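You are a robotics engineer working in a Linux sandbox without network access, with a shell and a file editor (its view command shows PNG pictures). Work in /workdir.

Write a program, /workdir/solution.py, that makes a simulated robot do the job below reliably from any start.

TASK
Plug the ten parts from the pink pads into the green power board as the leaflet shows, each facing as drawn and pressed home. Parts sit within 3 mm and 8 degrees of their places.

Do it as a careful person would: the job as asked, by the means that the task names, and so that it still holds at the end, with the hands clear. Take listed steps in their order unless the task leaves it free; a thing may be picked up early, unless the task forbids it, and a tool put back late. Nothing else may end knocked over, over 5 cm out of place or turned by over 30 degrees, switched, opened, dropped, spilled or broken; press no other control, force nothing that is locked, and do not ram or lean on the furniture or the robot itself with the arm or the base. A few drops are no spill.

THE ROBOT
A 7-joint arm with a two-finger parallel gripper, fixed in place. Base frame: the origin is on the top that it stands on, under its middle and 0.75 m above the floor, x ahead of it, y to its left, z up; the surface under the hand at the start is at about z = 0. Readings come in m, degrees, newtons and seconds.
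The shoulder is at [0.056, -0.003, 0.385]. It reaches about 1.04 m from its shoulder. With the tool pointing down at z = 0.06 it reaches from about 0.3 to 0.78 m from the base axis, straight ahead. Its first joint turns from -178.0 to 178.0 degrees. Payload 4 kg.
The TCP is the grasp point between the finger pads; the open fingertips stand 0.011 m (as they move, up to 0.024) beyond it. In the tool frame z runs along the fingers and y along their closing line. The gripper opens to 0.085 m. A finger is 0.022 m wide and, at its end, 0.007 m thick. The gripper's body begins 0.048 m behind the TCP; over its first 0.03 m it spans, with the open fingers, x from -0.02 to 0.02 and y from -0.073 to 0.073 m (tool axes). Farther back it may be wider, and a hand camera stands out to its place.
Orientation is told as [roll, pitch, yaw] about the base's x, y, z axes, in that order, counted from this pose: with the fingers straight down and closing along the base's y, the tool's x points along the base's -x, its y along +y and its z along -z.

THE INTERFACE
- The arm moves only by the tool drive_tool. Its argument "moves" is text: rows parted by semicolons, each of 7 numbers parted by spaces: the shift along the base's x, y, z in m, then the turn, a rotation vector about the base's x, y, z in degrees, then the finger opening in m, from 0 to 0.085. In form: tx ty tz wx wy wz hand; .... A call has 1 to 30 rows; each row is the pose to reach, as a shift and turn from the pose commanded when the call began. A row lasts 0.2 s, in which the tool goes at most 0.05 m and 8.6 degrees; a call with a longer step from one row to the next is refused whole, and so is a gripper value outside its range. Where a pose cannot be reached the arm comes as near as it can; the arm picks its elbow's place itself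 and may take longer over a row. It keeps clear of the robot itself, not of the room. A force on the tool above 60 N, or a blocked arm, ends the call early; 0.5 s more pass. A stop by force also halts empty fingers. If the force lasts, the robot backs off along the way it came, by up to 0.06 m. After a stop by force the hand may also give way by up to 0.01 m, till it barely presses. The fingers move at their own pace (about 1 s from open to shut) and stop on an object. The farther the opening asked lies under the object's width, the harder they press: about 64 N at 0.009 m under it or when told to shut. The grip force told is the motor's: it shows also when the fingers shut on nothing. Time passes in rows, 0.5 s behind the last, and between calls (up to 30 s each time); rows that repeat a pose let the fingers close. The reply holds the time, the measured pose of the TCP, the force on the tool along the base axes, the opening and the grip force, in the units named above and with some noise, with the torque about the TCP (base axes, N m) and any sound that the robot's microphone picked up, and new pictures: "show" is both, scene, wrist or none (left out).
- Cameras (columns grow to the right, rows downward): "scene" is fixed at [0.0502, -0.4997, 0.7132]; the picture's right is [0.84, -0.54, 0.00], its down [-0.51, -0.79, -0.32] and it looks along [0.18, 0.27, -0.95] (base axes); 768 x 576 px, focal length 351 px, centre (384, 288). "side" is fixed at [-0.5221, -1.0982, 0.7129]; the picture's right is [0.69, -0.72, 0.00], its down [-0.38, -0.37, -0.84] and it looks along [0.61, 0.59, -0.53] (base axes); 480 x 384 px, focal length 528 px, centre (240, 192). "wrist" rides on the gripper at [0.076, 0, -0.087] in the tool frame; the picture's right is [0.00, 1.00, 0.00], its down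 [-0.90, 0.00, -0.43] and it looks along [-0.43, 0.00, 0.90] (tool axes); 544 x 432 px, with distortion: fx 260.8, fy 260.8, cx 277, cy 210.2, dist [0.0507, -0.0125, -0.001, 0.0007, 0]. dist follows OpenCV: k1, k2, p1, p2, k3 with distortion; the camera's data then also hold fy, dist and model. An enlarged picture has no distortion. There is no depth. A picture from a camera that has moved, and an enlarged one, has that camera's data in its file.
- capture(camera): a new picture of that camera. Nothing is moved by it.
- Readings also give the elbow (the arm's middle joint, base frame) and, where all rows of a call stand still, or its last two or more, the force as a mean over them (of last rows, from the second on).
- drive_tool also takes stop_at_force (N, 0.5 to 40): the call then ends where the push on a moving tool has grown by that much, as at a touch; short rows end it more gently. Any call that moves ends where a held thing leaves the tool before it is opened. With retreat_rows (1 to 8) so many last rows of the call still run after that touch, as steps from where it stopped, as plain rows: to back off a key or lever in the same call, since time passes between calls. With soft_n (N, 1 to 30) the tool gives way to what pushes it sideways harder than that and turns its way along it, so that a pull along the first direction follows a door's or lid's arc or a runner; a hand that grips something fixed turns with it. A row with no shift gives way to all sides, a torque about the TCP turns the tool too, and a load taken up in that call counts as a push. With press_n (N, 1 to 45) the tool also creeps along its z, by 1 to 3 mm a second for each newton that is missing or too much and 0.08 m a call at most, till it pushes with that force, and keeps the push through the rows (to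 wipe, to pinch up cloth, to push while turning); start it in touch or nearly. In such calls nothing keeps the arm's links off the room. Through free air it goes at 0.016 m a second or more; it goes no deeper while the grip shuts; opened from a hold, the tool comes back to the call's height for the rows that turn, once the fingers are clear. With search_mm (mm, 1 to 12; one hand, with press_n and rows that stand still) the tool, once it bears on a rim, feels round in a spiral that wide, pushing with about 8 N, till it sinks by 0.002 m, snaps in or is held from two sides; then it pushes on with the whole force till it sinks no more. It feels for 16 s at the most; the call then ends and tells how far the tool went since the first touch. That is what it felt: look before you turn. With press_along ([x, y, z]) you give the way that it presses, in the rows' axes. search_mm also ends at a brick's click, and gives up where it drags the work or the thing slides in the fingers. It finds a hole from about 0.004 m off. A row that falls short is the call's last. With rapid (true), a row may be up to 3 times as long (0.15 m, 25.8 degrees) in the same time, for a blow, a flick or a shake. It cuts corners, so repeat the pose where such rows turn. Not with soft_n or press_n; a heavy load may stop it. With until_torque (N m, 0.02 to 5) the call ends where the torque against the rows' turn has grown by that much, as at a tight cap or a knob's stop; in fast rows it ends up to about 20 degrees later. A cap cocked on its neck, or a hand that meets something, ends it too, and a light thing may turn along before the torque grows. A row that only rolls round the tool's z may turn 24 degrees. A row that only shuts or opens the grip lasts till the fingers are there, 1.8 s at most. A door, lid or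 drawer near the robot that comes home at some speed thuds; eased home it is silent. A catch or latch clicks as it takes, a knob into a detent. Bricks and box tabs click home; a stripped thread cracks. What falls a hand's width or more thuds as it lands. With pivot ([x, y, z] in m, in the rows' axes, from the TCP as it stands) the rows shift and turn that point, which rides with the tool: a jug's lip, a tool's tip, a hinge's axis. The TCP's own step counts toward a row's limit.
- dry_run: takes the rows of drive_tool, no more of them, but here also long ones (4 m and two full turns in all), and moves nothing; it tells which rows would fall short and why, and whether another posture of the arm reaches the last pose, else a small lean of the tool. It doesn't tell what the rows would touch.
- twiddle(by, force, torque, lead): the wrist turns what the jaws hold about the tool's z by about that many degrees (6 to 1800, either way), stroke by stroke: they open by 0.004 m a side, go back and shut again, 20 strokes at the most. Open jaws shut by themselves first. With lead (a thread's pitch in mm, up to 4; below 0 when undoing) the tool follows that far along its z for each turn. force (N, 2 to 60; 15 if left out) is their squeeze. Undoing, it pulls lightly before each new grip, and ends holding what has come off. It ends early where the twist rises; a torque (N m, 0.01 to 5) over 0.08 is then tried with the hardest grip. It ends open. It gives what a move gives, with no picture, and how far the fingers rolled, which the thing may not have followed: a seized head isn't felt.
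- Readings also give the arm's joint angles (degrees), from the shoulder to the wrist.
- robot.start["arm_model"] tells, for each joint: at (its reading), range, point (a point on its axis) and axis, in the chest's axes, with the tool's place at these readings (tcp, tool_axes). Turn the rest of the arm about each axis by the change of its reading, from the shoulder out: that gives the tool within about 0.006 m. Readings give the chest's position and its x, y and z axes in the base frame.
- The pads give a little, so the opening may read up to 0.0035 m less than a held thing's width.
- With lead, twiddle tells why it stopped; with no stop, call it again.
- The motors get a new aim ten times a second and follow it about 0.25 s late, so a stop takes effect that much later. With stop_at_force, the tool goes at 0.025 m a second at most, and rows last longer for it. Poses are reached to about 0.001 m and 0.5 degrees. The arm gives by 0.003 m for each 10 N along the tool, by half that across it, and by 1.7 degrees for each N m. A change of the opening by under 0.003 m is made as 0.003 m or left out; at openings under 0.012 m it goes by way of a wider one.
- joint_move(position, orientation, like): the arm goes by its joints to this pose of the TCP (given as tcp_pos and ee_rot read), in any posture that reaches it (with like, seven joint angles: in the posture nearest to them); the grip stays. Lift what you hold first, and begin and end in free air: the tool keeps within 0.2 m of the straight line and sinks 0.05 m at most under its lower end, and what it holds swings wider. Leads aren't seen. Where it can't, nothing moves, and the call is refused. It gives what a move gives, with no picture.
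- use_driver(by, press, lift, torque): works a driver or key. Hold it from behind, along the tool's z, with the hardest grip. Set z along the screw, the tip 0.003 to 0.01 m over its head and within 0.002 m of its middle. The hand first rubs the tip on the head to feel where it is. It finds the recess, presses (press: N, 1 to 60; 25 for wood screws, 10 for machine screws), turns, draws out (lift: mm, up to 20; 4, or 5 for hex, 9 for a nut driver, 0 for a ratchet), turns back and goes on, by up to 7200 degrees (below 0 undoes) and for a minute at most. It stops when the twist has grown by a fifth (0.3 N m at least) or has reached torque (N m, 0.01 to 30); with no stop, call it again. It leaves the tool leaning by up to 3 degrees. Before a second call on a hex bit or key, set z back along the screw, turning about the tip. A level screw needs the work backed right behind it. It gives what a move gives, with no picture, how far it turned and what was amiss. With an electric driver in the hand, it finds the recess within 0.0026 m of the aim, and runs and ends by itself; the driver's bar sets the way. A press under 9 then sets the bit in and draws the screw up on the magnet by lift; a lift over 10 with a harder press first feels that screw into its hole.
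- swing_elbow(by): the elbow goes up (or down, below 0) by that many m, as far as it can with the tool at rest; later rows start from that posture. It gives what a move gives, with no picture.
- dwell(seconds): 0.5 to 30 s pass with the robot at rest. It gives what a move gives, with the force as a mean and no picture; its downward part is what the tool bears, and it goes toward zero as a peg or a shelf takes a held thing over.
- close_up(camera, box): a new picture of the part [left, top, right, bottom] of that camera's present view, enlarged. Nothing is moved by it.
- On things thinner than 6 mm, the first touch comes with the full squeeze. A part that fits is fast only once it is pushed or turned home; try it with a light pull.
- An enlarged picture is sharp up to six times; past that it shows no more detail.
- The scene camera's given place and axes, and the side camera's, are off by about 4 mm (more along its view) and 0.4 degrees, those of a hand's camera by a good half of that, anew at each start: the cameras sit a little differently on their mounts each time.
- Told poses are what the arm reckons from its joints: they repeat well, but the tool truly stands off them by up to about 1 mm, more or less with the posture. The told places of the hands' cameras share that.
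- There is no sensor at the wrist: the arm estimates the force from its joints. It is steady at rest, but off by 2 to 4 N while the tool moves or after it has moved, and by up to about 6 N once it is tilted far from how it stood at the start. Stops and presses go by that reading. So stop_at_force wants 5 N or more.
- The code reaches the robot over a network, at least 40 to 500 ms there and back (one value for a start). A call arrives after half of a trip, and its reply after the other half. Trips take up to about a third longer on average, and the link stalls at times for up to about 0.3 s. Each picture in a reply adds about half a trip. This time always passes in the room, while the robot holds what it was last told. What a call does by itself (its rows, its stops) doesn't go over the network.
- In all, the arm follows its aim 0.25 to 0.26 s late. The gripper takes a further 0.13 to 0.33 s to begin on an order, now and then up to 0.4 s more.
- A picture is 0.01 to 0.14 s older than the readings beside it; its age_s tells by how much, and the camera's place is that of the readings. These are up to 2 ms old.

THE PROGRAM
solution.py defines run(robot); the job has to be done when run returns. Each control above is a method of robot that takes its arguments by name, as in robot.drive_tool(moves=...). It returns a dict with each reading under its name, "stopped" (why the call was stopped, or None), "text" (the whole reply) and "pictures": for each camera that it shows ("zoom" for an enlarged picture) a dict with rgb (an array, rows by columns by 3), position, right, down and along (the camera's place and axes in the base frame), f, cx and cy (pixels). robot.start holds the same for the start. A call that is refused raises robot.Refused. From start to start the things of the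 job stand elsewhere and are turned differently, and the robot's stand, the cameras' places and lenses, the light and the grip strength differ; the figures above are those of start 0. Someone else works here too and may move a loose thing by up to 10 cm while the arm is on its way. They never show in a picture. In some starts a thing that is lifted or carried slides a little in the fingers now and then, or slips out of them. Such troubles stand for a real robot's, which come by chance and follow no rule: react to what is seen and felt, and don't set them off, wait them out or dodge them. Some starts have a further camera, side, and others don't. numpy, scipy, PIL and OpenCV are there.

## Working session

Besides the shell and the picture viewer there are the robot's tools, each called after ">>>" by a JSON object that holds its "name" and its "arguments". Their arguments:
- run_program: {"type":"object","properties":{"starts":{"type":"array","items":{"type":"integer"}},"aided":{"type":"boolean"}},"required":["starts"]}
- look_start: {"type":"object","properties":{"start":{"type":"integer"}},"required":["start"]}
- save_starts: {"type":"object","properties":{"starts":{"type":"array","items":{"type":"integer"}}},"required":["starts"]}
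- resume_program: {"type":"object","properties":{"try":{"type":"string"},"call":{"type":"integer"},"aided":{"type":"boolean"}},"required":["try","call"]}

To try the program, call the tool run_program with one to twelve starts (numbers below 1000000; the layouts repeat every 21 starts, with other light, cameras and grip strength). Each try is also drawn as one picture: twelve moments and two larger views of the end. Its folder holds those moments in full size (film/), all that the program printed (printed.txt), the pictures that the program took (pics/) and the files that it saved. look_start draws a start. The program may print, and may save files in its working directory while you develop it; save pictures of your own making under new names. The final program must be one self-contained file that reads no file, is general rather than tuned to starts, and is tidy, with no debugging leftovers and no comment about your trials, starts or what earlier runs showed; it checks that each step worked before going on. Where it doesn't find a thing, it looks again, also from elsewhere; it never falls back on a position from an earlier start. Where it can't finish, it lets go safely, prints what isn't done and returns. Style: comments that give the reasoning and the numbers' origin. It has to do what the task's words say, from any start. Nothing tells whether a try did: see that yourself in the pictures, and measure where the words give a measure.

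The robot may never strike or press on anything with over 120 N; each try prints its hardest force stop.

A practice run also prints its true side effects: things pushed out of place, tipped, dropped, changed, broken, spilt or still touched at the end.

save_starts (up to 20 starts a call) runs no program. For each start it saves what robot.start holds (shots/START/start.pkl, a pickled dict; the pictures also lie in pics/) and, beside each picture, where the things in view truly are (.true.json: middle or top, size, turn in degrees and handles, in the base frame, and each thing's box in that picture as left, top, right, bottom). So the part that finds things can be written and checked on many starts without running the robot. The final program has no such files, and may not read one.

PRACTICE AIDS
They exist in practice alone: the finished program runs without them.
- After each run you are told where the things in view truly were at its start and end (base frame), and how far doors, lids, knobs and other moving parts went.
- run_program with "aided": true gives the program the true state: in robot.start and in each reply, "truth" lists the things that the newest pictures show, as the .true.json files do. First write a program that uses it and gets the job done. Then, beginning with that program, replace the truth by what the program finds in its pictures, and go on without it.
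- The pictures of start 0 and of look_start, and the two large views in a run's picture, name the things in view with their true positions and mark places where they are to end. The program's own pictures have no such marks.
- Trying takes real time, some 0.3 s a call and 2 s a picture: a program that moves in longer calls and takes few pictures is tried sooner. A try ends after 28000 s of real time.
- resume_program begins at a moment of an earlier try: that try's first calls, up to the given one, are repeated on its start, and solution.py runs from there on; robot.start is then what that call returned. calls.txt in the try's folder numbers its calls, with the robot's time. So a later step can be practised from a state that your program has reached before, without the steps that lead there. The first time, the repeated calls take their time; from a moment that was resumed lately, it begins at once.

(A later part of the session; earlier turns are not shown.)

```bash
cd /workdir && cat src/d_models.py src/e_arm.py
```

```text
# ----------------------------------------------------------------------------
# The things of the job. All sizes are measured from enlarged pictures.
# ----------------------------------------------------------------------------

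PITCH = 2.54  # of the pin headers
PCB_TOP, PAD_TOP, SEAT_TOP = 22.0, 6.0, 17.0  # above the bench


def pin_row(count, y):
    return [box(span(0, count * PITCH), span(y, 2.5), (0, 2.5), "black", 0.1)] + [
        box(span((i - (count - 1) / 2) * PITCH, 0.64), span(y, 0.64), (-6, 0), "gold") for i in range(count)]


class Kind:
    """A kind of part, in the axes that it has on the board and from the face that meets its socket.

    holds are the blocks that the fingers may close on, each with its axis and a cost. Gripping along
    the length is best: the part cannot tip on its pins, and the camera sees its broad side. crown
    is where a finger presses it home; tells are the colours by which it is first noticed.
    """

    def __init__(self, name, boxes, holds, crown, tells, reversible=False):
        self.name, self.shape, self.crown, self.tells = name, Shape(boxes), np.array(crown, float), tells
        self.holds = [(axis, np.array(block, float), cost) for axis, block, cost in holds]
        self.turns = [np.eye(4), pose(turn(EZ, 180))][:1 + reversible]
        self.plug_length = -self.shape.lo[:, 2].min()
        self.radius = np.linalg.norm(self.shape.size) / 2
        volumes = (self.shape.hi - self.shape.lo).prod(1)
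        self.body = volumes @ (self.shape.hi + self.shape.lo) / 2 / volumes.sum()  # about its centre of mass
        # For clearances, all the pins count as one block.
        lo, hi = self.shape.lo[self.shape.solid], self.shape.hi[self.shape.solid]
        pins = hi[:, 2] <= 0
        self.solids = solids(*np.dstack([lo[~pins], hi[~pins]]), np.c_[lo[pins].min(0), hi[pins].max(0)])


CONTROLLER = Kind("controller", pin_row(15, 7.62) + pin_row(15, -7.62) + [
    box((-22, 22), (-9, 9), (2.5, 4.1), "navy", 0.2),
    box((-23.6, -15.5), (-4.55, 4.55), (4.1, 8.0), "yellow", 0.6),
    box((-13.5, -10.5), (-2, 2), (4.1, 6.1), "white", 0.1),
    box((-8.5, -3.5), (-2.5, 2.5), (4.1, 5.1), "black", 0.1),
    box((-0.5, 16.5), (-6, 6), (4.1, 7.0), "metal", 0.2)],
    holds=[(0, ((-23.7, 22), (-4, 4), (2.5, 4.1)), 0), (0, ((-22, 22), (-9, 9), (2.5, 4.1)), 2),
           (1, ((-21, 21), (-9, 9), (0, 4.1)), 3)],
    crown=(1, 0, 7), tells=("navy", "yellow"))

DISPLAY = Kind("display", pin_row(7, 11.5) + pin_row(4, -11.5) + [
    box((-17, 17), (-14, 14), (2.5, 4.1), "white", 0.2),
    box((-15.5, 15.5), (-12, 8), (4.1, 8.0), "black", 0.3),
    box((-9, 9), (9.3, 12.75), (4.1, 5.25), "yellow", 0.2)],
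    holds=[(0, ((-17, 17), (-14, 14), (2.5, 4.1)), 0), (1, ((-17, 17), (-14, 14), (2.5, 4.1)), 0.5)],
    crown=(0, 0, 8), tells=("black", "white", "yellow"))

DRIVER = Kind("driver", pin_row(8, 6.35) + pin_row(8, -6.35) + [
    box((-10.2, 10.2), (-7.8, 7.8), (2.5, 4.1), "purple", 0.2),
    box((-9.9, -5.4), (-4.5, 4.5), (4.1, 7.6), "yellow", 0.4)] + [
    box((-3.5, 7.5), span(2.57 * i, 1.05), (4.1, 14.9), "metal") for i in range(-2, 3)],
    holds=[(1, ((-3.5, 7.5), (-5.7, 5.7), (4.1, 14.9)), 0), (0, ((-3.5, 7.5), (-5.7, 5.7), (4.1, 14.9)), 0.3),
           (0, ((-10.2, 10.2), (-7.8, 7.8), (0, 4.1)), 0.3), (1, ((-8, 8), (-7.8, 7.8), (0, 4.1)), 0.5)],
    crown=(2, 0, 14.9), tells=("purple", "yellow"))

RADIO = Kind("radio", pin_row(6, 0) + [
    box((-10, 10), (0, 1.6), (2.5, 32.7), "teal", 0.2),
    box((-7.55, 7.55), (-3, 0), (6.3, 21.2), "metal", 0.2)],
    holds=[(0, ((-10, 10), (0, 1.6), (8, 28)), 0), (1, ((-7.5, 7.5), (-3, 1.6), (6.3, 21.2)), 2),
           (0, ((-7.55, 7.55), (-3, 0), (6.3, 21.2)), 3)],
    crown=(0, 0.8, 32.7), tells=("teal",))

RELAY = Kind("relay", [
    box((-10.85, 10.85), (-7.4, 7.4), (0, 24), "black", 0.7),
    box((-10.5, -6.4), (-7.62, 7.62), (13.8, 24.1), "white", 0.1),
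    box((-6.4, -5.2), (-5.5, 5.5), (24, 24), "white"),
    box((-5.2, 9.5), (-4, 4), (24, 24), "text")] + [
    box(span(-7, 0.85), span(y, 3.7), (-8.1, 0), "metal") for y in (-3, 3)] + [
    box(span(x, 3.7), span(0, 0.85), (-8.1, 0), "metal") for x in (1, 6)],
    holds=[(1, ((-8, 8), (-7.5, 7.5), (3, 21)), 0), (0, ((-10.85, 10.85), (-5, 5), (3, 21)), 0),
           (2, ((-7, 7), (-2, 2), (-8, 24)), 3)],
    crown=(0, 0, 24), tells=("black", "white"))


def fuse(colour):
    return Kind(f"{colour} fuse", [
        box((-9.27, 9.27), (-1.9, 1.9), (0, 10), colour, 0.4),
        box((-9.55, 9.55), (-2.6, 2.6), (10, 12.6), colour, 0.4)] + [
        box(span(x, 5.3), span(0, 0.65), (-6.5, 0), "metal") for x in (-4.65, 4.65)],
        holds=[(0, ((-9.55, 9.55), (-2, 2), (3, 12.5)), 0), (1, ((-7, 7), (-2.6, 2.6), (3, 12.5)), 3),
               (2, ((-7, 7), (-0.4, 0.4), (-6.3, 12.5)), 3)],
        crown=(0, 0, 12.5), tells=(colour,), reversible=True)


BLUE_FUSE, RED_FUSE = fuse("blue"), fuse("red")

PLUG = Kind("terminal plug", [
    box((-10.45, 10.45), (-6.45, 6.45), (0, 15), "green", 0.6),
    box((-9.5, 9.5), (-3, 3), (-7, 0), "green", 0.3)] + [
    box(span(x, 3.2), (-6.45, -6.45), span(6, 3.2), "black") for x in (-7.5, -2.5, 2.5, 7.5)] + [
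    box((-9, 9), (-1.6, 1.6), (15, 15), "text")],
    holds=[(0, ((-10.4, 10.4), (-5, 5), (2, 14)), 0), (1, ((-8, 8), (-6.5, 6.5), (2, 14)), 0),
           (2, ((-7, 7), (-3, 3), (-7, 15)), 1)],
    crown=(0, 0, 15), tells=("green",))


class Socket:
    """A place on the board, in the board's axes: x to the reader's right, y away, z up from the PCB."""

    def __init__(self, label, kind, x, y, outline, boxes):
        self.label, self.kind = label, kind
        self.home = shift((x, y, max(hi[2] for _, hi, _, _ in boxes)))
        (w, h), line = np.subtract(outline, (0.2, 0.35)), 0.7
        boxes = boxes + [box(span(0, w + line), span(0, h + line), (0, 0), "white"),
                         box(span(0, w - line), span(0, h - line), (0, 0), "board")]
        self.boxes = [(lo + (x, y, 0), hi + (x, y, 0), *rest) for lo, hi, *rest in boxes]


def headers(*rows):
    return [box(span(0, count * PITCH + 0.9), span(y, 3.25), (0, 8.5), "black", 0.1) for count, y in rows]


RELAY_BASE = [box(span(0, 22.2), span(0, 15.1), (0, 9), "grey", 0.5),
              box(span(-7, 1.5), span(0, 11), (9, 9), "black"), box(span(3.5, 10), span(0, 1.5), (9, 9), "black")]
FUSE_HOLDER = [box(span(0, 20), span(0, 6.2), (0, 9), "black", 0.3)] + [
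    box(span(x, 6.9), span(0, 1.85), (9, 9), "yellow") for x in (-4.6, 4.6)]
WELL = [b for s in (1, -1) for b in (box(span(0, 19.5), span(4.05 * s, 1.6), (0, 9), "green", 0.1),
                                     box(span(10.55 * s, 1.6), span(0, 9.7), (0, 9), "green", 0.1))]

# In the leaflet's order. The parts' axes are chosen so that each faces as drawn when they match the
# board's: yellow and white ends to the left, the display's yellow strip away from the reader, the
# radio's shield and the plug's wire holes towards the reader.
SOCKETS = [Socket("MCU", CONTROLLER, -62, 30, (48, 23), headers((15, 7.62), (15, -7.62))),
           Socket("DISPLAY", DISPLAY, -62, -28, (38, 32), headers((7, 11.5), (4, -11.5))),
           Socket("DRIVE A", DRIVER, -8, 32, (26, 21), headers((8, 6.35), (8, -6.35))),
           Socket("DRIVE B", DRIVER, -8, -28, (26, 21), headers((8, 6.35), (8, -6.35))),
           Socket("RADIO", RADIO, 34, 44, (24, 10), headers((6, 0))),
           Socket("RELAY 1", RELAY, 34, 2, (26, 19), RELAY_BASE),
           Socket("RELAY 2", RELAY, 34, -40, (26, 19), RELAY_BASE),
           Socket("15 A", BLUE_FUSE, 78, 4, (26, 12), FUSE_HOLDER),
           Socket("10 A", RED_FUSE, 78, 42, (26, 12), FUSE_HOLDER),
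           Socket("POWER", PLUG, 78, -40, (26, 15), WELL)]

BOARD = Shape([box(span(0, 200), span(0, 124), (-1.6, 0), "board"),
               box(span(0, 215.6), span(0, 137.6), (-PCB_TOP, -14.4), "black", 0.3)]
              + [b for socket in SOCKETS for b in socket.boxes], pitch=2.0)


class Pad:
    """A pink pad. Each seat is a block that holds one part upright: its kind, place and turn."""

    SEAT_SIZES = {CONTROLLER: (41, 18.5), DISPLAY: (24, 27.1), DRIVER: (22, 16.9), RADIO: (18.2, 4.2),
                  RELAY: (22, 15), BLUE_FUSE: (20, 5.8), RED_FUSE: (20, 5.8), PLUG: (24, 10.9)}

    def __init__(self, *seats):
        self.seats = [(kind, pose(turn(EZ, yaw), (x, y, SEAT_TOP))) for kind, x, y, yaw in seats]
        boxes = [box(span(0, 150), span(0, 160), (0, PAD_TOP), "pink", 0.3)]
        for kind, T in self.seats:
            w, h = np.abs(T[:2, :2]) @ self.SEAT_SIZES[kind]
            boxes.append(box(span(T[0, 3], w), span(T[1, 3], h), (PAD_TOP, SEAT_TOP), "pink", 0.2))
        self.shape = Shape(boxes, pitch=1.5)


PADS = [Pad((CONTROLLER, -32.4, 52.1, 0), (DISPLAY, 42.1, 48.1, 90), (DRIVER, -42, -2, 90),
            (DRIVER, 42.2, -8, 0), (RADIO, 0, -56.5, 0)),
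        Pad((RELAY, -42.2, 50.3, 0), (RELAY, 42.2, 50.3, 90), (BLUE_FUSE, -42.1, -3.9, 90),
            (RED_FUSE, 42.1, -3.9, 0), (PLUG, 0, -55.1, 0))]
# ----------------------------------------------------------------------------
# The arm
# ----------------------------------------------------------------------------

class Mishap(Exception):
    """A step did not work; the job looks again and tries anew."""


class Slipped(Mishap):
    """The part has left the fingers."""


class Moved(Mishap):
    """The board is no longer where it was."""


class Unseen(Mishap):
    """The held part does not show as it should."""


class Lost(Mishap):
    """A part is not to be found."""


TOOL_DOWN = np.diag([-1.0, 1.0, -1.0])
CAMERA = pose(np.array([[0, 1, 0], [-0.9026, 0, -0.4305], [-0.4305, 0, 0.9026]]).T, (76, 0, -87))
# The camera sees the fingertips 34 degrees off the tool's axis; a sight at 11 degrees is well clear of them.
SIGHT = turn(EY, -11) @ EZ


class Joints:
    """Forward and inverse kinematics, from the arm's own description. Angles in radians."""

    # Degrees kept from each joint's end stop, so that the short straight moves never meet one.
    SPARE = np.array([8, 6, 8, 2, 10, 4, 10])

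    def __init__(self, start):
        model = start["arm_model"]
        chest = pose(np.array(start["chest axes"]).T, 1000 * np.array(start["chest position"]))
        self.at, self.limits = np.radians(model["at"]), np.radians(model["range"])
        self.points = carry(chest, 1000 * np.array(model["point"]))
        self.axes = unit(np.array(model["axis"]) @ chest[:3, :3].T)
        self.tool = chest @ pose(squared_up(np.array(model["tool_axes"]).T), 1000 * np.array(model["tcp"]))
        upright, points, _ = self.forward(np.zeros(7))
        self.shoulder, self.upright = np.r_[points[0, :2], points[1, 2]], upright[:3, :3]
        self.upper, self.fore, self.hand = np.diff([*points[1::2, 2], upright[2, 3]])

    def forward(self, q):
        """The tool's pose, and a point on each joint's axis with that axis."""
        T, points, axes = np.eye(4), [], []
        turns = Rotation.from_rotvec(self.axes * (q - self.at)[:, None]).as_matrix()
        for R, point, axis in zip(turns, self.points, self.axes):
            points.append(carry(T, point))
            axes.append(T[:3, :3] @ axis)
            T = T @ pose(R, point - R @ point)
        return T @ self.tool, np.array(points), np.array(axes)

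    def follow(self, q, T):
        """The posture nearest to q that reaches T, or None."""
        for _ in range(10):
            now, points, axes = self.forward(q)
            error = difference(T, now) * [1, 1, 1, 300, 300, 300]
            if np.abs(error).max() < 0.3:
                return q if (self.room(q) > self.SPARE / 2).all() else None
            J = np.c_[np.cross(axes, now[:3, 3] - points), 300 * axes].T
            q = q + J.T @ np.linalg.solve(J @ J.T + 10 * np.eye(6), error)
        return None

    def room(self, q):
        return np.degrees(np.minimum(q - self.limits[:, 0], self.limits[:, 1] - q))

    def best(self, T, near=None):
        """The easiest posture for T and its cost (inf: out of reach), taking the links as straight."""
        reach = T[:3, 3] - self.hand * T[:3, 2] - self.shoulder
        d = np.linalg.norm(reach)
        bend = (d * d - self.upper ** 2 - self.fore ** 2) / (2 * self.upper * self.fore)
        if not -1 < bend < 0.95:  # an elbow straighter than 18 degrees moves the tool poorly
            return None, np.inf
        # The elbow lies on a circle about the line from shoulder to wrist; keep it on the upper half.
        swing = np.radians(np.arange(-60, 61, 5.0))[:, None]
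        out = (d * d + self.upper ** 2 - self.fore ** 2) / (2 * d)
        aside = unit(np.cross(reach, EZ))
        elbow = reach * out / d + np.sqrt(self.upper ** 2 - out ** 2) * (
            np.cos(swing) * np.cross(aside, reach / d) + np.sin(swing) * aside)
        z3, z4 = elbow / self.upper, (reach - elbow) / self.fore
        hinge = unit(np.cross(z3, z4))

        def euler(M):
            return np.stack([np.arctan2(M[:, 1, 2], M[:, 0, 2]), np.arccos(np.clip(M[:, 2, 2], -1, 1)),
                             np.arctan2(M[:, 2, 1], -M[:, 2, 0])], 1)

        shoulder = euler(np.stack([np.cross(hinge, z3), hinge, z3], 2)) * [1, 1, -1]
        wrist = euler(np.stack([np.cross(hinge, z4), hinge, z4], 1) @ T[:3, :3] @ self.upright.T) * [-1, 1, -1]
        q = np.concatenate([np.c_[shoulder, np.full(len(swing), np.arccos(bend)), w]
                            for w in (wrist, wrist * [1, -1, 1] + [np.pi, 0, np.pi])])
        q = (q + np.pi) % (2 * np.pi) - np.pi
        room = self.room(q)
        cost = np.tile(swing[:, 0], 2) ** 2 + (np.maximum(1 - room / 30, 0) ** 2).sum(1) + (q[:, 5] < 0)
        cost += np.maximum(1 - np.abs(q[:, 5]) / 0.25, 0)  # a straight wrist spins at each small move
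        if near is not None:
            cost += 0.04 * ((q - near) ** 2).sum(1)
        cost[(room < self.SPARE).any(1)] = np.inf
        return q[cost.argmin()], cost.min()

    def posture(self, T, near=None):
        q, cost = self.best(T, near)
        return self.follow(q, T) if np.isfinite(cost) else None

    def between(self, a, b):
        """Postures from a to b, bent so that the tool keeps near the straight line and leans little."""
        A, B = self.forward(a)[0], self.forward(b)[0]
        way = []
        for share in np.linspace(0, 1, self.legs(a, b) + 1)[1:-1]:
            q = even = a + share * (b - a)
            wanted = A + share * (B - A)
            for _ in range(6):
                T, points, axes = self.forward(q)
                # A radian of lean counts as 150 mm of distance, a radian of any joint as 60.
                J = np.c_[np.cross(axes, T[:3, 3] - points), 150 * np.cross(axes, T[:3, 2]), 60 * np.eye(7)].T
                error = np.r_[wanted[:3, 3] - T[:3, 3], 150 * (unit(wanted[:3, 2]) - T[:3, 2]), 60 * (even - q)]
                q = np.clip(q + np.linalg.lstsq(J, error)[0], *(self.limits + np.radians(np.outer(self.SPARE, (0.5, -0.5)))).T)
            way.append(q)
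        return [a, *way, b]

    @staticmethod
    def legs(a, b):
        """Into how many joint moves to part a way so that the tool bows out by 30 mm at the most."""
        return int(np.ceil((np.abs(b - a) / np.radians([35, 25, 40, 35, 45, 40, 120])).max() - 0.01))

    def bulk(self, q, carried):
        """The solids of the forearm, and of all that the tool carries, in this posture."""
        T, points, axes = self.forward(q)
        along = unit(points[5] - points[3])
        across = unit(np.cross(axes[3], along))
        forearm = pose(np.array([across, np.cross(along, across), along]).T, points[3])
        return np.concatenate([placed(T, carried), placed(forearm, solids(((-52, 52), (-60, 60), (-50, self.fore))))])


class Arm:
    """The robot's controls in mm and poses. T is the tool as measured, aim as last commanded."""

    def __init__(self, robot):
        self.robot, self.joints = robot, Joints(robot.start)
        self.lens = robot.start["pictures"]["wrist"]
        self.camera = CAMERA
        self.snapped = False
        self.note(robot.start)
        self.aim, self.opening = self.T, min(self.gap, 85)

    def note(self, reply):
        self.T = pose(Rotation.from_euler("xyz", reply["ee_rot"], degrees=True).as_matrix() @ TOOL_DOWN,
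                      1000 * np.array(reply["tcp_pos"]))
        self.q, self.gap = np.radians(reply["joint angles"]), 1000 * reply["finger_gap"]
        self.force, self.squeeze = np.array(reply["force"]), reply["gripper_force"]
        heard = [line for line in reply["text"].splitlines() if line.startswith("heard")]
        self.snapped |= any(word in line for line in heard for word in ("snap", "click"))
        self.stopped = reply["stopped"]
        if self.stopped:
            self.aim = self.T
            if "left the tool" in self.stopped:
                raise Slipped("the part slipped out of the fingers")

    def glide(self, T, pace=20.0, opening=None, detour=(), **options):
        """Go straight to T at `pace` mm a row, after the shifts of a detour; tells whether the move ran to its end."""
        self.opening = self.opening if opening is None else opening
        step = difference(T, self.aim) * [1, 1, 1, *[180 / np.pi] * 3]
        count = int(np.clip(np.ceil(max(np.linalg.norm(step[:3]) / pace, np.linalg.norm(step[3:]) / 5)), 1, 27))
        shares = np.minimum(np.arange(1, count + 2) / count, 1)  # a last row at rest lets the arm settle
        steps = [np.r_[aside, 0, 0, 0] for aside in detour] + [share * step for share in shares]
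        rows = [np.r_[step[:3] / 1000, step[3:], self.opening / 1000] for step in steps]
        try:
            reply = self.robot.drive_tool(moves="; ".join(" ".join(f"{v:.5f}" for v in row) for row in rows), **options)
        except self.robot.Refused as refusal:
            raise Mishap(f"a move was refused: {refusal}")
        self.aim = T
        self.note(reply)
        return not self.stopped

    def settle(self, T, ways=(EX, EY), point=np.zeros(3)):
        """Go to T in free air, until a point of the tool is within 0.3 mm of its place along these ways.

        The arm makes no step under 1 mm, so it lands anywhere within 0.6 mm of its aim and cannot be
        nudged from there. It can step aside and land anew, though; about one landing in three is good.
        """
        if not np.allclose(T, self.aim):
            self.glide(T)
        drift = np.zeros(3)
        for count in range(12):
            error = carry(self.T, point) - carry(T, point)
            if np.linalg.norm(error + drift) > 4:
                raise Mishap("the tool fell short of its place")
            if np.linalg.norm(ways @ error) < 0.25 + 0.02 * count and np.linalg.norm(error) < 1:
                return
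            # What goes beyond that scatter, or comes again and again, is an error of the aim as kept here.
            error -= 0.75 * np.clip(error, -0.6, 0.6)
            self.aim, drift = shift(error) @ self.aim, drift + error
            self.glide(T, detour=[2.5 * unit(np.array([1, np.tan(2.4 * count)])[:len(ways)] @ ways)])

    def grip(self, opening):
        self.opening = float(np.clip(opening, 0, 85))
        self.note(self.robot.drive_tool(moves=f"0 0 0 0 0 0 {self.opening / 1000:.4f}"))

    def is_clear(self, postures, carried, obstacles, margin):
        """Whether the way through these postures keeps the margin, or what its ends allow."""
        way = [postures[0]]
        for a, b in zip(postures, postures[1:]):
            # No point of the hand is farther than these levers (mm) from each joint.
            count = int(np.abs(b - a) @ [700, 700, 500, 500, 300, 350, 110] / 25) + 2
            way += list(np.linspace(a, b, count)[1:])
        ends = [clearance(self.joints.bulk(q, carried), obstacles, enough=margin)[0] for q in (way[0], way[-1])]
        chunks = (np.concatenate([self.joints.bulk(q, carried) for q in way[first::4]]) for first in range(min(4, len(way))))
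        return all(clearance(chunk, obstacles, enough=margin)[0] > min(ends) - 1.5 for chunk in chunks)

    def route(self, goal, carried, obstacles):
        """Postures that lead to the goal through free air, as low and as straight as will do."""
        ends = [self.joints.forward(q)[0] for q in (self.q, goal)]
        chance = np.random.default_rng(0)
        # There is more room higher up, and nearer to the robot.
        for lift, inward, detours in ((0, 0, 0), (25, 0, 0), (60, 0, 0), (120, 0, 10), (120, 0.25, 10),
                                      (200, 0.4, 10), (0, 0, 30), (200, 0, 30), (200, 0.3, 60), (60, 0, 100)):
            a, b = (self.joints.follow(q, shift(lift * EZ - inward * T[:3, 3] * [1, 1, 0]) @ T)
                    for q, T in zip((self.q, goal), ends))
            a, b = self.q if a is None else a, goal if b is None else b
            # A detour leans the upper arm back and opens the elbow, which raises the hand.
            bends = chance.normal([0, -0.3, 0, -0.3, 0, 0.2, 0], [0.25, 0.2, 0.2, 0.3, 0.2, 0.4, 0.3], (detours, 7))
            for middle in [self.joints.between(a, b), *([a, (a + b) / 2 + bend, b] for bend in sorted(bends, key=np.linalg.norm))]:
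                way = [self.q, *middle, goal]
                if (self.joints.room(np.array(way[2:-2] or way)) > 0).all() and self.is_clear(way, carried, obstacles, 12):
                    return way
        raise Mishap("no clear way for the arm")

    def travel(self, goal, obstacles, load=solids()):
        """Go to a posture by the joints, in legs so short that the robot keeps to the checked way."""
        way = self.route(goal, np.concatenate([hand(self.gap), load]), obstacles)
        for a, b in zip(way, way[1:]):
            for q in np.linspace(a, b, self.joints.legs(a, b) + 1)[1:]:
                T = self.joints.forward(q)[0]
                try:
                    reply = self.robot.joint_move(
                        position=(T[:3, 3] / 1000).tolist(), like=np.degrees(q).tolist(),
                        orientation=Rotation.from_matrix(T[:3, :3] @ TOOL_DOWN).as_euler("xyz", degrees=True).tolist())
                except self.robot.Refused:
                    self.glide(T)  # over one leg the straight way is much the same
                else:
                    self.aim = T
                    self.note(reply)
                if self.stopped or np.linalg.norm(self.T[:3, 3] - T[:3, 3]) > 10:
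                    raise Mishap(f"the arm did not get through: {self.stopped}")

    def face(self, target, distance, obstacles, taken=(), screens=solids(), load=solids()):
        """Bring the camera to where it sees the target past the screens, from another side than those taken."""
        options = []
        for lean, azimuth in itertools.product((14, 26, 38), range(0, 360, 30)):
            outward = turn(EZ, azimuth) @ turn(EY, lean)
            apart = min((np.degrees(np.arccos(min(outward[:, 2] @ unit(eye - target), 1))) for eye in taken), default=90)
            beam = placed(pose(outward, target), solids(((-4, 4), (-4, 4), (10, distance))))
            # Views 40 degrees apart fix the depth about as well as the other two directions.
            fault = max(40 - apart, 0) / 8 + abs(lean - 26) / 40 + (8 - clearance(beam, screens, enough=8)[0]) / 6
            for yaw in range(0, 360, 30):
                R = turn(EZ, yaw) @ TOOL_DOWN
                R = turn(np.cross(outward[:, 2], R @ SIGHT), np.degrees(np.arccos(-outward[:, 2] @ R @ SIGHT))) @ R
                T = pose(R, target + distance * outward[:, 2] - R @ CAMERA[:3, 3])
                q, cost = self.joints.best(T, self.q)
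                if np.isfinite(cost):
                    options.append((fault + cost + 0.15 * np.abs(q - self.q).sum(), T))
        carried = np.concatenate([hand(self.gap), load])
        for _, T in sorted(options, key=lambda option: option[0]):
            q = self.joints.posture(T, self.q)
            if q is not None and clearance(self.joints.bulk(q, carried), obstacles)[0] > 11:
                return self.travel(q, obstacles, load)
        raise Mishap("no place to look from")

    def look(self, target, width):
        """A picture from the hand camera, enlarged to show `width` mm across at the target."""
        x, y, z = carry(inv(self.T @ self.camera), target)
        whole = np.array(self.lens["rgb"].shape[1::-1], float)
        size = np.clip(width * self.lens["f"] / z / whole[0], 1 / 6, 0.95) * whole
        middle = self.lens["f"] * np.array([x, y]) / z + [self.lens["cx"], self.lens["cy"]]
        corner = np.clip(middle - size / 2, 0, whole - size)
        reply = self.robot.close_up(camera="wrist", box=np.r_[corner, corner + size].tolist())
        # The camera's place is taken from the tool's, so that what it sees is right for the fingers.
        return View(reply["pictures"]["zoom"], self.T @ self.camera)
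```

```bash
cd /workdir && cat src/h_bench.py
```

```text
# ----------------------------------------------------------------------------
# What is where on the bench
# ----------------------------------------------------------------------------

BENCH = solids(((-2000, 2000), (-2000, 2000), (-50, 0)))
PLATFORM = solids(((-92, 115), (-140, 300), (0, 103)))  # that the arm stands on
# The leaflet leans back from the front edge of its foot, on two gussets that begin 60 mm from its ends.
FOOT = Shape([box(span(0, 420), span(0, 191), (0, 3), "grey")], pitch=5)
SHEET, LEANING = Shape([box(span(0, 420), (0, 3), (0, 297), "grey")], pitch=50), pose(turn(EX, -30), (0, -93, 3))
STAND = np.concatenate([FOOT.solids, solids((span(0, 300), span(0, 191), (0, 264))),
                        placed(LEANING, solids((span(0, 426), (-12, 16), (0, 300))))])
# The board with the space under its PCB, and its two capacitors.
BOARD_SOLIDS = np.concatenate([BOARD.solids, solids(
    (span(0, 200), span(0, 124), (-PCB_TOP, 0)), (span(-90, 8), span(0, 8), (0, 9)), (span(-30, 8), span(1, 8), (0, 9)))])
# Tools lie beside the row of pads and board, the taller the farther out: (distance, height).
CLUTTER = solids(*[((-1500, 1500), (side * out, side * 1500), (0, height)) for side in (1, -1)
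                   for out, height in ((115, 32), (230, 95), (330, 200), (500, 1000))])
LEVEL = trust((100, 100, 0.5), (0.15, 0.15, 100))  # for things that stand flat on the bench


class Part:
    """One of the ten parts: its pose, if known, and whether it is home in its socket."""

    def __init__(self, socket):
        self.socket, self.kind, self.name = socket, socket.kind, f"{socket.kind.name} ({socket.label})"
        self.T, self.home, self.snapped = None, False, False
        self.last = None  # where it was last seen or felt
        self.mistaken = []  # places where something only looked like it from afar


class Bench:
    def __init__(self, arm):
        self.arm, self.parts = arm, [Part(socket) for socket in SOCKETS]
        self.board, self.pads, self.row, self.balance = None, [], None, np.ones(3)
        # Until the leaflet is found, the hand stays above its height everywhere.
        self.clutter, self.stand = solids(), solids(((-2000, 2000), (-2000, 2000), (0, 270)))
        self.calibrated = False
        self.doubt = False  # whether things may have been disturbed since the last survey

    def placed_parts(self, but):
        poses = ((p, self.board @ p.socket.home if p.home else p.T) for p in self.parts if p is not but)
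        return [(part.kind, T) for part, T in poses if T is not None]

    def plugged(self, board):
        return [(part.kind.shape, board @ part.socket.home) for part in self.parts if part.home]

    def shapes(self, but=None):
        return ([(pad.shape, T) for pad, T in self.pads] + [(BOARD, self.board)] * (self.board is not None)
                + [(kind.shape, T) for kind, T in self.placed_parts(but)])

    def things(self, but=None):
        """The solids of all that has been measured. What the fingers need not come near is grown by 1.5 mm."""
        shunned = np.concatenate([PLATFORM, self.stand] + [placed(T, kind.solids) for kind, T in self.placed_parts(but)])
        shunned[:, 4] += 1.5
        board = [] if self.board is None else [placed(self.board, BOARD_SOLIDS)]
        return np.concatenate([BENCH, shunned, *board] + [placed(T, pad.shape.solids) for pad, T in self.pads])

    def obstacles(self, but=None):
        return np.concatenate([self.things(but), self.clutter])

    def views(self, target, distance, width, count, but=None, load=solids(), views=()):
        """Add to the views, each from another side, until there are so many."""
        views = list(views)
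        while len(views) < count:
            self.arm.face(target, distance, self.obstacles(), [v.T[:3, 3] for v in views], self.things(but), load)
            views.append(self.arm.look(target, width))
        return views

    def overviews(self, places, load=solids()):
        """Wide views from high above these places along the row, as far as the arm gets there."""
        views = []
        for along in places:
            try:
                views += self.views(carry(self.row, (along, 0, 0)), 500, 1000, 1, load=load)
            except Slipped:
                raise
            except Mishap:
                continue
        return views

    def survey(self):
        """Find the leaflet, the board, the pads and the parts on and around them."""
        if self.row is None:
            self.find_row()
        # Looking down on both ends and on the middle of the row shows the leaflet wherever it is in the way.
        views = self.overviews((-300, -80, 80, 300))
        grid = level_grid(self.row[:3, 3], 800, 4, 3)
        pink, grey = hues(views, grid)
        pads = [T for T, score in rectangles(pink, grid, (152, 152), 2) if score > 0.4]
        if len(pads) < 2:
            raise Mishap("the pads are not in sight")
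        self.find_stand(views, grid, grey)
        self.find_board(views)
        views = [self.views(T[:3, 3] + 10 * EZ, 300, 320, 2) for T in pads]
        before = [(part, part.T) for part in self.parts if not self.on_board(part)]
        self.pads = []
        for part, _ in before:
            part.T = None
        self.pads = [self.measure_pad(*found) for found in zip(pads, views)]
        self.spot(sum(views, []))
        for part, T in before:  # what lies farther off than these views show gets its close look later
            part.T = T if part.T is None else part.T
        self.doubt = False

    def on_board(self, part):
        return part.T is not None and beyond(carry(inv(self.board), part.T[:3, 3]), BOARD.size[:2]) < 0

    def move_board(self, T):
        """What lies on the board moves with it."""
        for part in self.parts:
            if self.on_board(part):
                part.T = T @ inv(self.board) @ part.T
        self.board = T

    def find_row(self):
        """Find the two pads roughly: with the cameras as they stand, then from other places."""
        robot, grid = self.arm.robot, level_grid((0, 0), 900, 6, PAD_TOP)
        views = [View(picture) for picture in robot.start["pictures"].values()]
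        start = heading(self.arm.T[:3, 3])
        for swing in (0, 35, -35, 70, -70, 105, -105, 140, -140):
            (a, _), (b, score) = rectangles(hues(views, grid)[0], grid, (155, 155), 2)
            if score > 0.5:
                self.row = pose(turn(EZ, heading(b[:3, 3] - a[:3, 3])), (a[:3, 3] + b[:3, 3]) / 2)
                self.clutter = placed(self.row, CLUTTER)
                return
            views += self.views(turn(EZ, start + swing) @ (450 * EX), 480, 1000, 1)
            views.append(View(robot.capture(camera="scene")["pictures"]["scene"]))
        raise Mishap("the pads are not in sight")

    def find_stand(self, views, grid, grey):
        """The leaflet stands beyond one end of the row and faces the reader's side, where the floor shows."""
        grey[beyond(grid - PLATFORM[0, 3], 2 * PLATFORM[0, 4, :2] + 60) < 0] = 0
        aside = carry(inv(self.row), grid)[..., 1]
        back = self.row[:3, 1] * np.subtract(*[np.nanmean(grey[np.abs(aside - y) < 60]) for y in (-230, 230)])
        for rough, score in rectangles(grey, grid, FOOT.size[:2], 10):
            along, aside, _ = np.abs(carry(inv(self.row), rough[:3, 3]))
            if score > 0.4 and along > 350 and aside < 130:  # it scores about 0.6, but so does the floor
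                starts = [rough @ pose(turn(EZ, 180 * (rough[:3, 1] @ back < 0) + yaw), (0, off, 0))
                          for yaw, off in ((0, 0), (6, 0), (-6, 0), (0, 20), (0, -20))]
                T, share = max((fit(FOOT, T, views, (16, 8, 4, 2), (T, 1000 * LEVEL), [(SHEET, T @ LEANING)]) for T in starts),
                               key=lambda found: found[1])
                if share > 0.5:
                    self.stand = placed(T, STAND)
                    return
        if not self.pads:  # once it is known, it is only followed
            raise Mishap("the leaflet is not in sight")

    def find_board(self, overviews, load=solids()):
        grid = level_grid(self.row[:3, 3], 360, 3, PCB_TOP - 4)
        candidates = rectangles(hues(overviews, grid)[1], grid, (212, 134), 4)
        for rough, _ in sorted(candidates, key=lambda c: np.linalg.norm(c[0][:3, 3] - self.row[:3, 3]) / 1000 - c[1]):
            rough = shift(PCB_TOP * EZ) @ rough
            views = self.views(rough[:3, 3], 270, 290, 2, load=load)
            starts = [rough @ pose(turn(EZ, half + yaw), (0, aside, 0))
                      for half in (0, 180) for yaw, aside in ((0, 0), (3, 0), (-3, 0), (0, 6), (0, -6))]
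            T, share = max((fit(BOARD, T, views[:1], (8, 5, 3, 1.5), (T, LEVEL / 25), self.plugged(T)) for T in starts),
                           key=lambda found: found[1])
            if share > 0.4:
                self.move_board(T)
                return self.measure_board(views)
        raise Mishap("the board is not in sight")

    def measure_board(self, views):
        """Fit the board; the first time also find how the camera sits, since all views must agree on it."""
        arm = self.arm
        if not self.calibrated:
            views = self.views(self.board[:3, 3], 260, 270, 5, views=views)
        seen = [inv(view.T) @ fit(BOARD, self.board, [view], (6, 4, 2.5, 1.2, 0.6), others=self.plugged(self.board))[0]
                for view in views]
        level = levelled(self.board, PCB_TOP)
        # A mount is off by about 2.5 mm and 0.25 degrees; one view is good to 0.3 mm and 0.17 degrees.
        loose = np.repeat([2.5, 0.004], 3) * (0.01 if self.calibrated else 1)

        def unknowns(x):
            return nudged(np.eye(4), x[:6]), nudged(level, np.r_[x[6:8], 0, 0, 0, x[8]])

        def errors(x):
            mount, board = unknowns(x)
            return np.concatenate([x[:6] / loose] + [difference(view.T @ mount @ T, board) / np.repeat([0.3, 0.003], 3)
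                                                     for view, T in zip(views, seen)])

        mount, self.board = unknowns(least_squares(errors, np.zeros(9), loss="soft_l1", f_scale=2).x)
        arm.camera, self.calibrated = arm.camera @ mount, True

    def measure_pad(self, rough, views):
        inner = carry(rough, level_grid((0, 0), 55, 3, PAD_TOP))
        self.balance = PINK / np.median([sample(view.rgb, view.project(inner)) for view in views], axis=(0, 1, 2))
        evidence = [Evidence(view, self.balance, rough[:3, 3], 0, self.shapes()) for view in views]
        options = []
        for pad, yaw in itertools.product(PADS, (0, 90, 180, 270)):
            T = rough @ pose(turn(EZ, yaw))
            T, share = fit(pad.shape, T, views, (10, 6, 3, 1.5), (T, LEVEL))
            # Empty seats tell by their edges which pad it is and how it lies, the others by the parts on them.
            ratings = [sum(e.rate(kind.shape, T @ seat) for e in evidence) for kind, seat in pad.seats]
            options.append((share + 0.15 * sum(max(right / (area + 20), 0) for right, area in ratings), pad, T))
        _, pad, T = max(options, key=lambda option: option[0])
        return pad, levelled(T, 0)

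    def follow_pads(self, place):
        """Keep up with a pad near this place that has been nudged by some millimetres."""
        for index, (pad, T) in enumerate(self.pads):
            if np.linalg.norm(T[:2, 3] - place[:2]) < 130:
                others = [(kind.shape, where) for kind, where in self.placed_parts(None)]
                now, share = fit(pad.shape, T, [self.arm.look(place, 220)], (8, 4, 2, 1), (T, LEVEL * 10), others)
                if share > 0.4 and np.linalg.norm(carry(now @ inv(T), place) - place) > 1.5:
                    self.pads[index] = pad, levelled(now, 0)

    def seated(self, part, near, within):
        """Starts for a fit: the part standing either way round in each of its seats, or its socket, near a point."""
        seats = [T @ seat for pad, T in self.pads for kind, seat in pad.seats if kind is part.kind]
        seats += [self.board @ part.socket.home] * (part.last is not None)
        poses = [T @ pose(turn(EZ, yaw)) for T in seats for yaw in (0, 180) if np.linalg.norm(T[:2, 3] - near[:2]) < within]
        return [(T, (T, trust(0.8, 2))) for T in poses]

    def spot(self, views, wanted=None):
        """Look for all missing parts in wide views: in their seats, and wherever their colours gather."""
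        middles = [view.on_level(view.size / 2, 13) for view in views]
        grid = level_grid(np.mean(middles, axis=0), 200 + np.ptp(middles, axis=0).max() / 2, 2, 13)
        grid[beyond(carry(inv(self.board), grid), BOARD.size[:2]) < 0, 2] = PCB_TOP + 9
        evidence = [Evidence(view, self.balance, middle, 0, self.shapes()) for view, middle in zip(views, middles)]
        for part in self.parts:
            if part.home or part.T is not None:
                continue
            kind, others = part.kind, self.shapes()
            heat = sum(e.heat(kind, grid) for e in evidence)
            places = [grid[cell] for cell in peaks(heat, kind.radius * 0.6, 5) if heat[cell] > 0.2 * heat.max()]
            trials = [(T[:3, 3], [(T, prior)]) for T, prior in self.seated(part, grid[0, 0], np.inf)]
            candidates = []
            for place, starts in trials + [(place, None) for place in places]:
                near = [e for e in evidence if e.view.inside(e.view.project(place))]
                if not near or any(np.linalg.norm(place[:2] - other[:2]) < 20 for other in part.mistaken):
                    continue
                starts = starts or [(T, None) for T in guesses(kind, near, shift(place - kind.shape.middle), anyhow(7), 4)]
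                found = likeliest(kind, near, starts, others, 2)
                # This is a lenient test, the more so for the part that gets the strict close look next.
                share, match = (0.3, -0.4) if part is wanted else (0.45, -0.1)
                if found.share > (0.2 if found.right > 40 else share) and found.match > match and self.rests(kind, found.T):
                    candidates.append((0.5 * min(found.match, 0.6) + found.share, found.T))
                    if candidates[-1][0] > 0.9:
                        break
            if candidates:
                part.T = max(candidates, key=lambda candidate: candidate[0])[1]
                for e in evidence:
                    e.leave_out(kind.shape, part.T)

    def rests(self, kind, T):
        """Whether a part in this pose neither floats nor sinks into anything but a seat or a socket."""
        body = placed(T, kind.solids)
        things = self.things()
        return clearance(body, things)[0] < 4 and clearance(body[:-1], things)[0] > -4

    def inspect(self, part):
        """Measure a part from close by; tells whether it still is where it was last seen."""
        kind, rough, views = part.kind, part.T, []
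        part.last, others = carry(rough, kind.shape.middle), self.shapes(part)
        for count in (2, 4):  # more views where glare or a neighbour leaves the first ones in doubt
            views = self.views(part.last, 190, 3 * kind.radius, count, but=part, views=views)
            evidence = [Evidence(view, self.balance, part.last, kind.radius + 3, others) for view in views]
            starts = [(T, None) for T in [rough, *guesses(kind, evidence, rough, anyhow(4))]]
            found = likeliest(kind, evidence, starts + self.seated(part, part.last, 12), others, 24)
            if not 0.35 < found.share < 0.65 and (found.share < 0.5 or found.match > 0.1):
                break
        part.T = found.T if found.share > 0.5 and found.share + found.match > 0.65 else None
        return part.T is not None

    def locate(self, part):
        """Make sure of a part's pose: where it was, else on the pads, where it was last, and all over the work place."""
        def found(views=()):
            for _ in range(3):
                if part.T is None and views:
                    self.spot(views, part)
                if part.T is None:
                    return False
                if self.inspect(part):
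                    self.follow_pads(part.last)
                    return True
                part.mistaken.append(part.last)
            return False

        if not self.doubt and found():
            return
        lookouts = [] if part.last is None else [part.last * [1, 1, 0]]
        lookouts += [carry(self.row, (along, aside, 0)) for aside in (0, 130, -130) for along in (0, 210, -210)]
        part.mistaken = []
        self.survey()
        if found():
            return
        for target in lookouts:
            try:
                if found(self.views(target + 10 * EZ, 300, 340, 2)):
                    return
            except Mishap:
                continue
        part.mistaken = []
        raise Lost(f"the {part.name} is nowhere in sight")

    def off_home(self, part, T):
        """For a pose of a part: where its pins' tips are from their home, its lean, and its turn from its facing."""
        S, tips = inv(self.board @ part.socket.home) @ T, -part.kind.plug_length * EZ
        return carry(S, tips) - tips, slant(S[:3, 2]), min(abs(heading((S @ R)[:3, 0])) for R in part.kind.turns)

    def shows_home(self, part, views):
        """Whether the views show the part within 2 mm and 5 degrees of its place; the task allows 3 and 8."""
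        home = self.board @ part.socket.home
        T, share = fit(part.kind.shape, home, views, (2, 1.2, 0.6), (home, trust(0.3, 1.5)), self.shapes(part))
        return share > 0.4 and np.linalg.norm((T - home)[:3, 3]) < 2 and angle(inv(home) @ T) < 5
```

```bash
cd /workdir && cat src/i_plan.py
```

```text
# ----------------------------------------------------------------------------
# Choosing a grasp that suits both the place where a part is and the place where it goes
# ----------------------------------------------------------------------------

HOVER = 35.0  # the tool stops this far over a grasp, and looks, before it goes down
MARGIN = 0.7  # the least gap beside the fingers: about what the tool misses its place by
FAIR = 4.2  # the cost of a fair grasp; the best cost about 2
STEEPEST = 63.0  # degrees that the tool may lean before the gripper's body meets the bench


class Grasp:
    """The tool's pose G in the part's axes; bite is how deep the gripped faces lie inside the pads' outline."""

    def __init__(self, G, width, bite):
        self.G, self.width, self.bite, self.opening = G, width, bite, width + 6
        self.closing = max(width - 9, 0)  # the full squeeze
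        self.solids = np.concatenate([hand(width)[:6], hand(self.opening)])


def way_out(tool):
    """The steepest way up that keeps the open fingers on both sides of the part."""
    return unit(EZ - tool[:3, 1] * tool[2, 1])


def hover_posture(bench, tool, near=None):
    """A posture over the tool's pose from which the arm can go straight down to it, or None."""
    joints = bench.arm.joints
    for q in (joints.posture(tool, wish) for wish in (near, None)):
        if q is not None and clearance(joints.bulk(q, solids()), bench.obstacles())[0] >= 10:
            q = joints.follow(q, shift(HOVER * way_out(tool)) @ tool)
            if q is not None:
                return q
    return None


class Family:
    """The grasps that close on one block of a part with the tool turned by R: a place for the TCP makes one of them."""

    def __init__(self, kind, axis, block, cost, R):
        self.kind, self.axis, self.block, self.cost, self.R, self.width = kind, axis, block, cost, R, np.ptp(block[axis])

    def grasps(self):
        """The places for the TCP, their bites and costs, and how far they grip beside the line of a push."""
        middle, half, R = self.block.mean(1), np.ptp(self.block, axis=1) / 2, self.R
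        face = np.array(list(itertools.product(*[np.linspace(-h, h, 11) if k != self.axis else [0] for k, h in enumerate(half)])))
        x, _, z = (face @ R).T
        most = 2 * round(x.max() / 2) + 8
        aside, depth = (grid.reshape(-1, 1) for grid in np.meshgrid(np.arange(-most, most + 1, 2),
                                                                    np.arange(z.min() + 1.5, z.max() + 6, 0.3)))
        inside = np.minimum(11 - np.abs(x - aside), depth - z)  # a pad is 22 mm wide
        bite, touched = inside.max(1), np.clip(inside, 0, 1)
        beside = (middle + touched @ face / (touched.sum(1, keepdims=True) + 1e-9))[:, :2] * (np.arange(2) != self.axis)
        cost = 10 / np.clip(bite, 0.1, 6) + 0.6 * (1 - touched.mean(1)) + 0.02 * np.abs(aside[:, 0])
        places = middle + aside * R[:, 0] + (depth - fingertip(self.width)) * R[:, 2]
        free = clearance(placed(pose(R), hand(self.width + 2.4)), self.kind.solids, places) > MARGIN
        return [values[(bite >= 1.8) & free] for values in (places, bite, cost, np.linalg.norm(beside, axis=1))]


@functools.cache
def families(kind):
    """One for each hold, either way round, and every 5 degrees about its axis."""
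    found = []
    for (axis, block, cost), side, pitch in itertools.product(kind.holds, (1, -1), range(0, 360, 5)):
        y = side * np.eye(3)[axis]
        z = turn(y, pitch) @ (EY if axis == 2 else EZ)
        found.append(Family(kind, axis, block, cost, np.array([np.cross(y, z), y, z]).T))
    return found


class Site:
    """A pose of a part among the other things, and what grasps cost there. In its socket, the part is pushed."""

    def __init__(self, bench, part, T, cost=0.0, pushed=False):
        self.bench, self.things, self.T, self.cost, self.pushed = bench, bench.things(part), T, cost, pushed
        leans = np.degrees(np.arccos(np.clip([-T[2, :3] @ family.R[:, 2] for family in families(part.kind)], -1, 1)))
        self.leans = {family: lean for family, lean in zip(families(part.kind), leans) if lean < STEEPEST}
        self.strain, self.crowding = functools.cache(self.strain), functools.cache(self.crowding)

    def strain(self, family):
        """The cost of the tool's turn."""
        tool = self.T @ pose(family.R, family.block.mean(1) - 20 * family.R[:, 2])
        cost = self.cost + (self.leans[family] / 45) ** 2 + 0.5 * self.bench.arm.joints.best(tool)[1]
        # The pins and the socket are seen best from about 30 degrees aside.
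        glance = slant(tool[:3, :3] @ (CAMERA[:3, 3] - 24 * EZ))
        return cost + self.pushed * (family.cost + ((glance - 30) / 45) ** 2)

    def crowding(self, family):
        """The cost of each of a family's grasps for the little room that it has."""
        places, _, _, beside = family.grasps
        T = shift(-1.2 * self.pushed * EZ) @ self.T  # the fingers get that much lower when they push
        there, shifts = placed(T @ pose(family.R), Grasp(None, family.width, 0).solids), places @ T[:3, :3].T
        gaps = np.minimum(clearance(there, self.things, shifts, 3), clearance(there[12:], self.bench.clutter, shifts, 3))
        # A push that passes beside the gripped patch turns the part in the fingers.
        return np.where(gaps > MARGIN, 0.12 * (3 - gaps) ** 2 + (beside / (4 if self.pushed else 28)) ** 2, np.inf)

    def admits(self, grasp):
        """Whether the hand can come down to a grasp."""
        tool = self.T @ grasp.G
        return (clearance(placed(tool, grasp.solids), self.things, np.outer(range(3, 36, 4), way_out(tool))).min() > MARGIN
                and hover_posture(self.bench, tool) is not None)


def choose_grasp(start, goals):
    """The best (cost, grasp, pose) for taking a part from one site to one of some others; cost inf if there is none."""
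    options = [(start.strain(family) + goal.strain(family), family, goal)
               for goal in goals for family in goal.leans if family in start.leans and len(family.grasps[0])]
    best = np.inf, None, None
    for strain, family, goal in sorted(options, key=lambda option: option[0]):
        places, bites, costs, _ = family.grasps
        costs = strain + costs + start.crowding(family)
        if costs.min() < best[0]:
            costs += goal.crowding(family)
            grasp = Grasp(pose(family.R, places[costs.argmin()]), family.width, bites[costs.argmin()])
            if costs.min() < best[0] and start.admits(grasp) and goal.admits(grasp):
                best = costs.min(), grasp, goal.T
        if strain + 10 / 6 > best[0]:
            break
    return best


@functools.cache
def resting_poses(kind):
    """The ways in which a part lies steadily on a level top at the origin, the most upright first."""
    corners, found = kind.shape.corners, []
    for plane in np.unique(ConvexHull(corners).equations.round(5), axis=0):
        down = plane[:3]
        R = turn(np.cross(down, -EZ) + 1e-6 * EX, slant(-down))
        T = pose(R, -(R @ kind.body) * [1, 1, 0] - plane[3] * EZ)
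        points = carry(T, corners)
        footing = ConvexHull(points[points[:, 2] < 0.05, :2], qhull_options="QJ")
        if -footing.equations[:, 2].max() > 0.25 * carry(T, kind.body)[2]:  # it takes a tilt of 14 degrees to tip it
            found.append(T)
    return sorted(found, key=lambda T: -T[2, 2])


def free_places(bench, part, rest):
    """Poses, on the pads between their seats, in which a part can be put down; the nearer pad first."""
    things, near = bench.things(part), bench.arm.T if part.T is None else part.T
    pads = sorted((T for _, T in bench.pads), key=lambda T: np.linalg.norm((T - near)[:2, 3]))
    for (x, y), pad in itertools.product(((0, 20), (-46, -52), (46, -52), (0, 50), (0, -12)), pads):
        poses = [pad @ pose(turn(EZ, yaw), (x, y, PAD_TOP)) @ rest for yaw in range(0, 360, 45)]
        yield from (T for T in poses if clearance(placed(shift(4 * EZ) @ T, part.kind.solids), things)[0] > 3.5)


def propped_places(bench, part):
    """Poses in which a flat part stands on a long edge with its face against a seat; alone it would fall over."""
    things, (_, edge, face) = bench.things(part), part.kind.shape.hi.max(0)
    for (pad, T), yaw, flip in itertools.product(bench.pads, range(0, 360, 90), (0, 180)):
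        for kind, seat in pad.seats:
            side = (0, pad.SEAT_SIZES[kind][yaw % 180 == 0] / 2 + face + 1.5, PAD_TOP + edge - SEAT_TOP)
            place = T @ seat @ pose(turn(EZ, yaw)) @ pose(turn(EY, flip) @ turn(EX, 90), side)
            if clearance(placed(shift(2 * EZ) @ place, part.kind.solids), things)[0] > 1:
                yield place


def stopovers(bench, part):
    """Where a part may be put down on its way, and how far it may fall there; that leaves the fingers more room."""
    rests = resting_poses(part.kind)
    for rest in rests:
        if len(rests) == 2 and slant(rest[:3, 2]) > 170:  # a flat part, which lies only on its pins or its face
            yield from ((place, 4) for place in propped_places(bench, part))
        yield from ((place, 8) for place in free_places(bench, part, rest))


def plan(bench, part):
    """A grasp for the part, the pose to take it to, and whether that is its socket or only a better place to grasp it."""
    socket = [Site(bench, part, bench.board @ part.socket.home @ S, pushed=True) for S in part.kind.turns]
    stops = [(Site(bench, part, place), Site(bench, part, shift(fall * EZ) @ place, 2)) for place, fall in stopovers(bench, part)]

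    @functools.cache
    def way(site, most):
        """The best way on from a site with so many stopovers at most. Each costs 2, and a fair grasp 1."""
        cost, *step = choose_grasp(site, socket)
        best = (cost / FAIR) ** 2, *step, True
        for count, stop in enumerate(stops * (most > 0)):
            if best[0] < 2 * most + 0.5 + count / 100:  # the longer the search, the less particular
                break
            if most > 1 or way(stop[0], 0)[0] + 2 < best[0]:
                cost, *step = choose_grasp(site, stop)
                cost = (cost / FAIR) ** 2 + 2
                if cost < best[0] and cost + way(stop[0], most - 1)[0] < best[0]:
                    best = cost + way(stop[0], most - 1)[0], *step, False
        return best

    start = Site(bench, part, part.T)
    for most in (1, 2, 3):
        cost, *step = way(start, most)
        if cost < np.inf:
            return step
    raise Mishap(f"the fingers find no room at the {part.name}")
```

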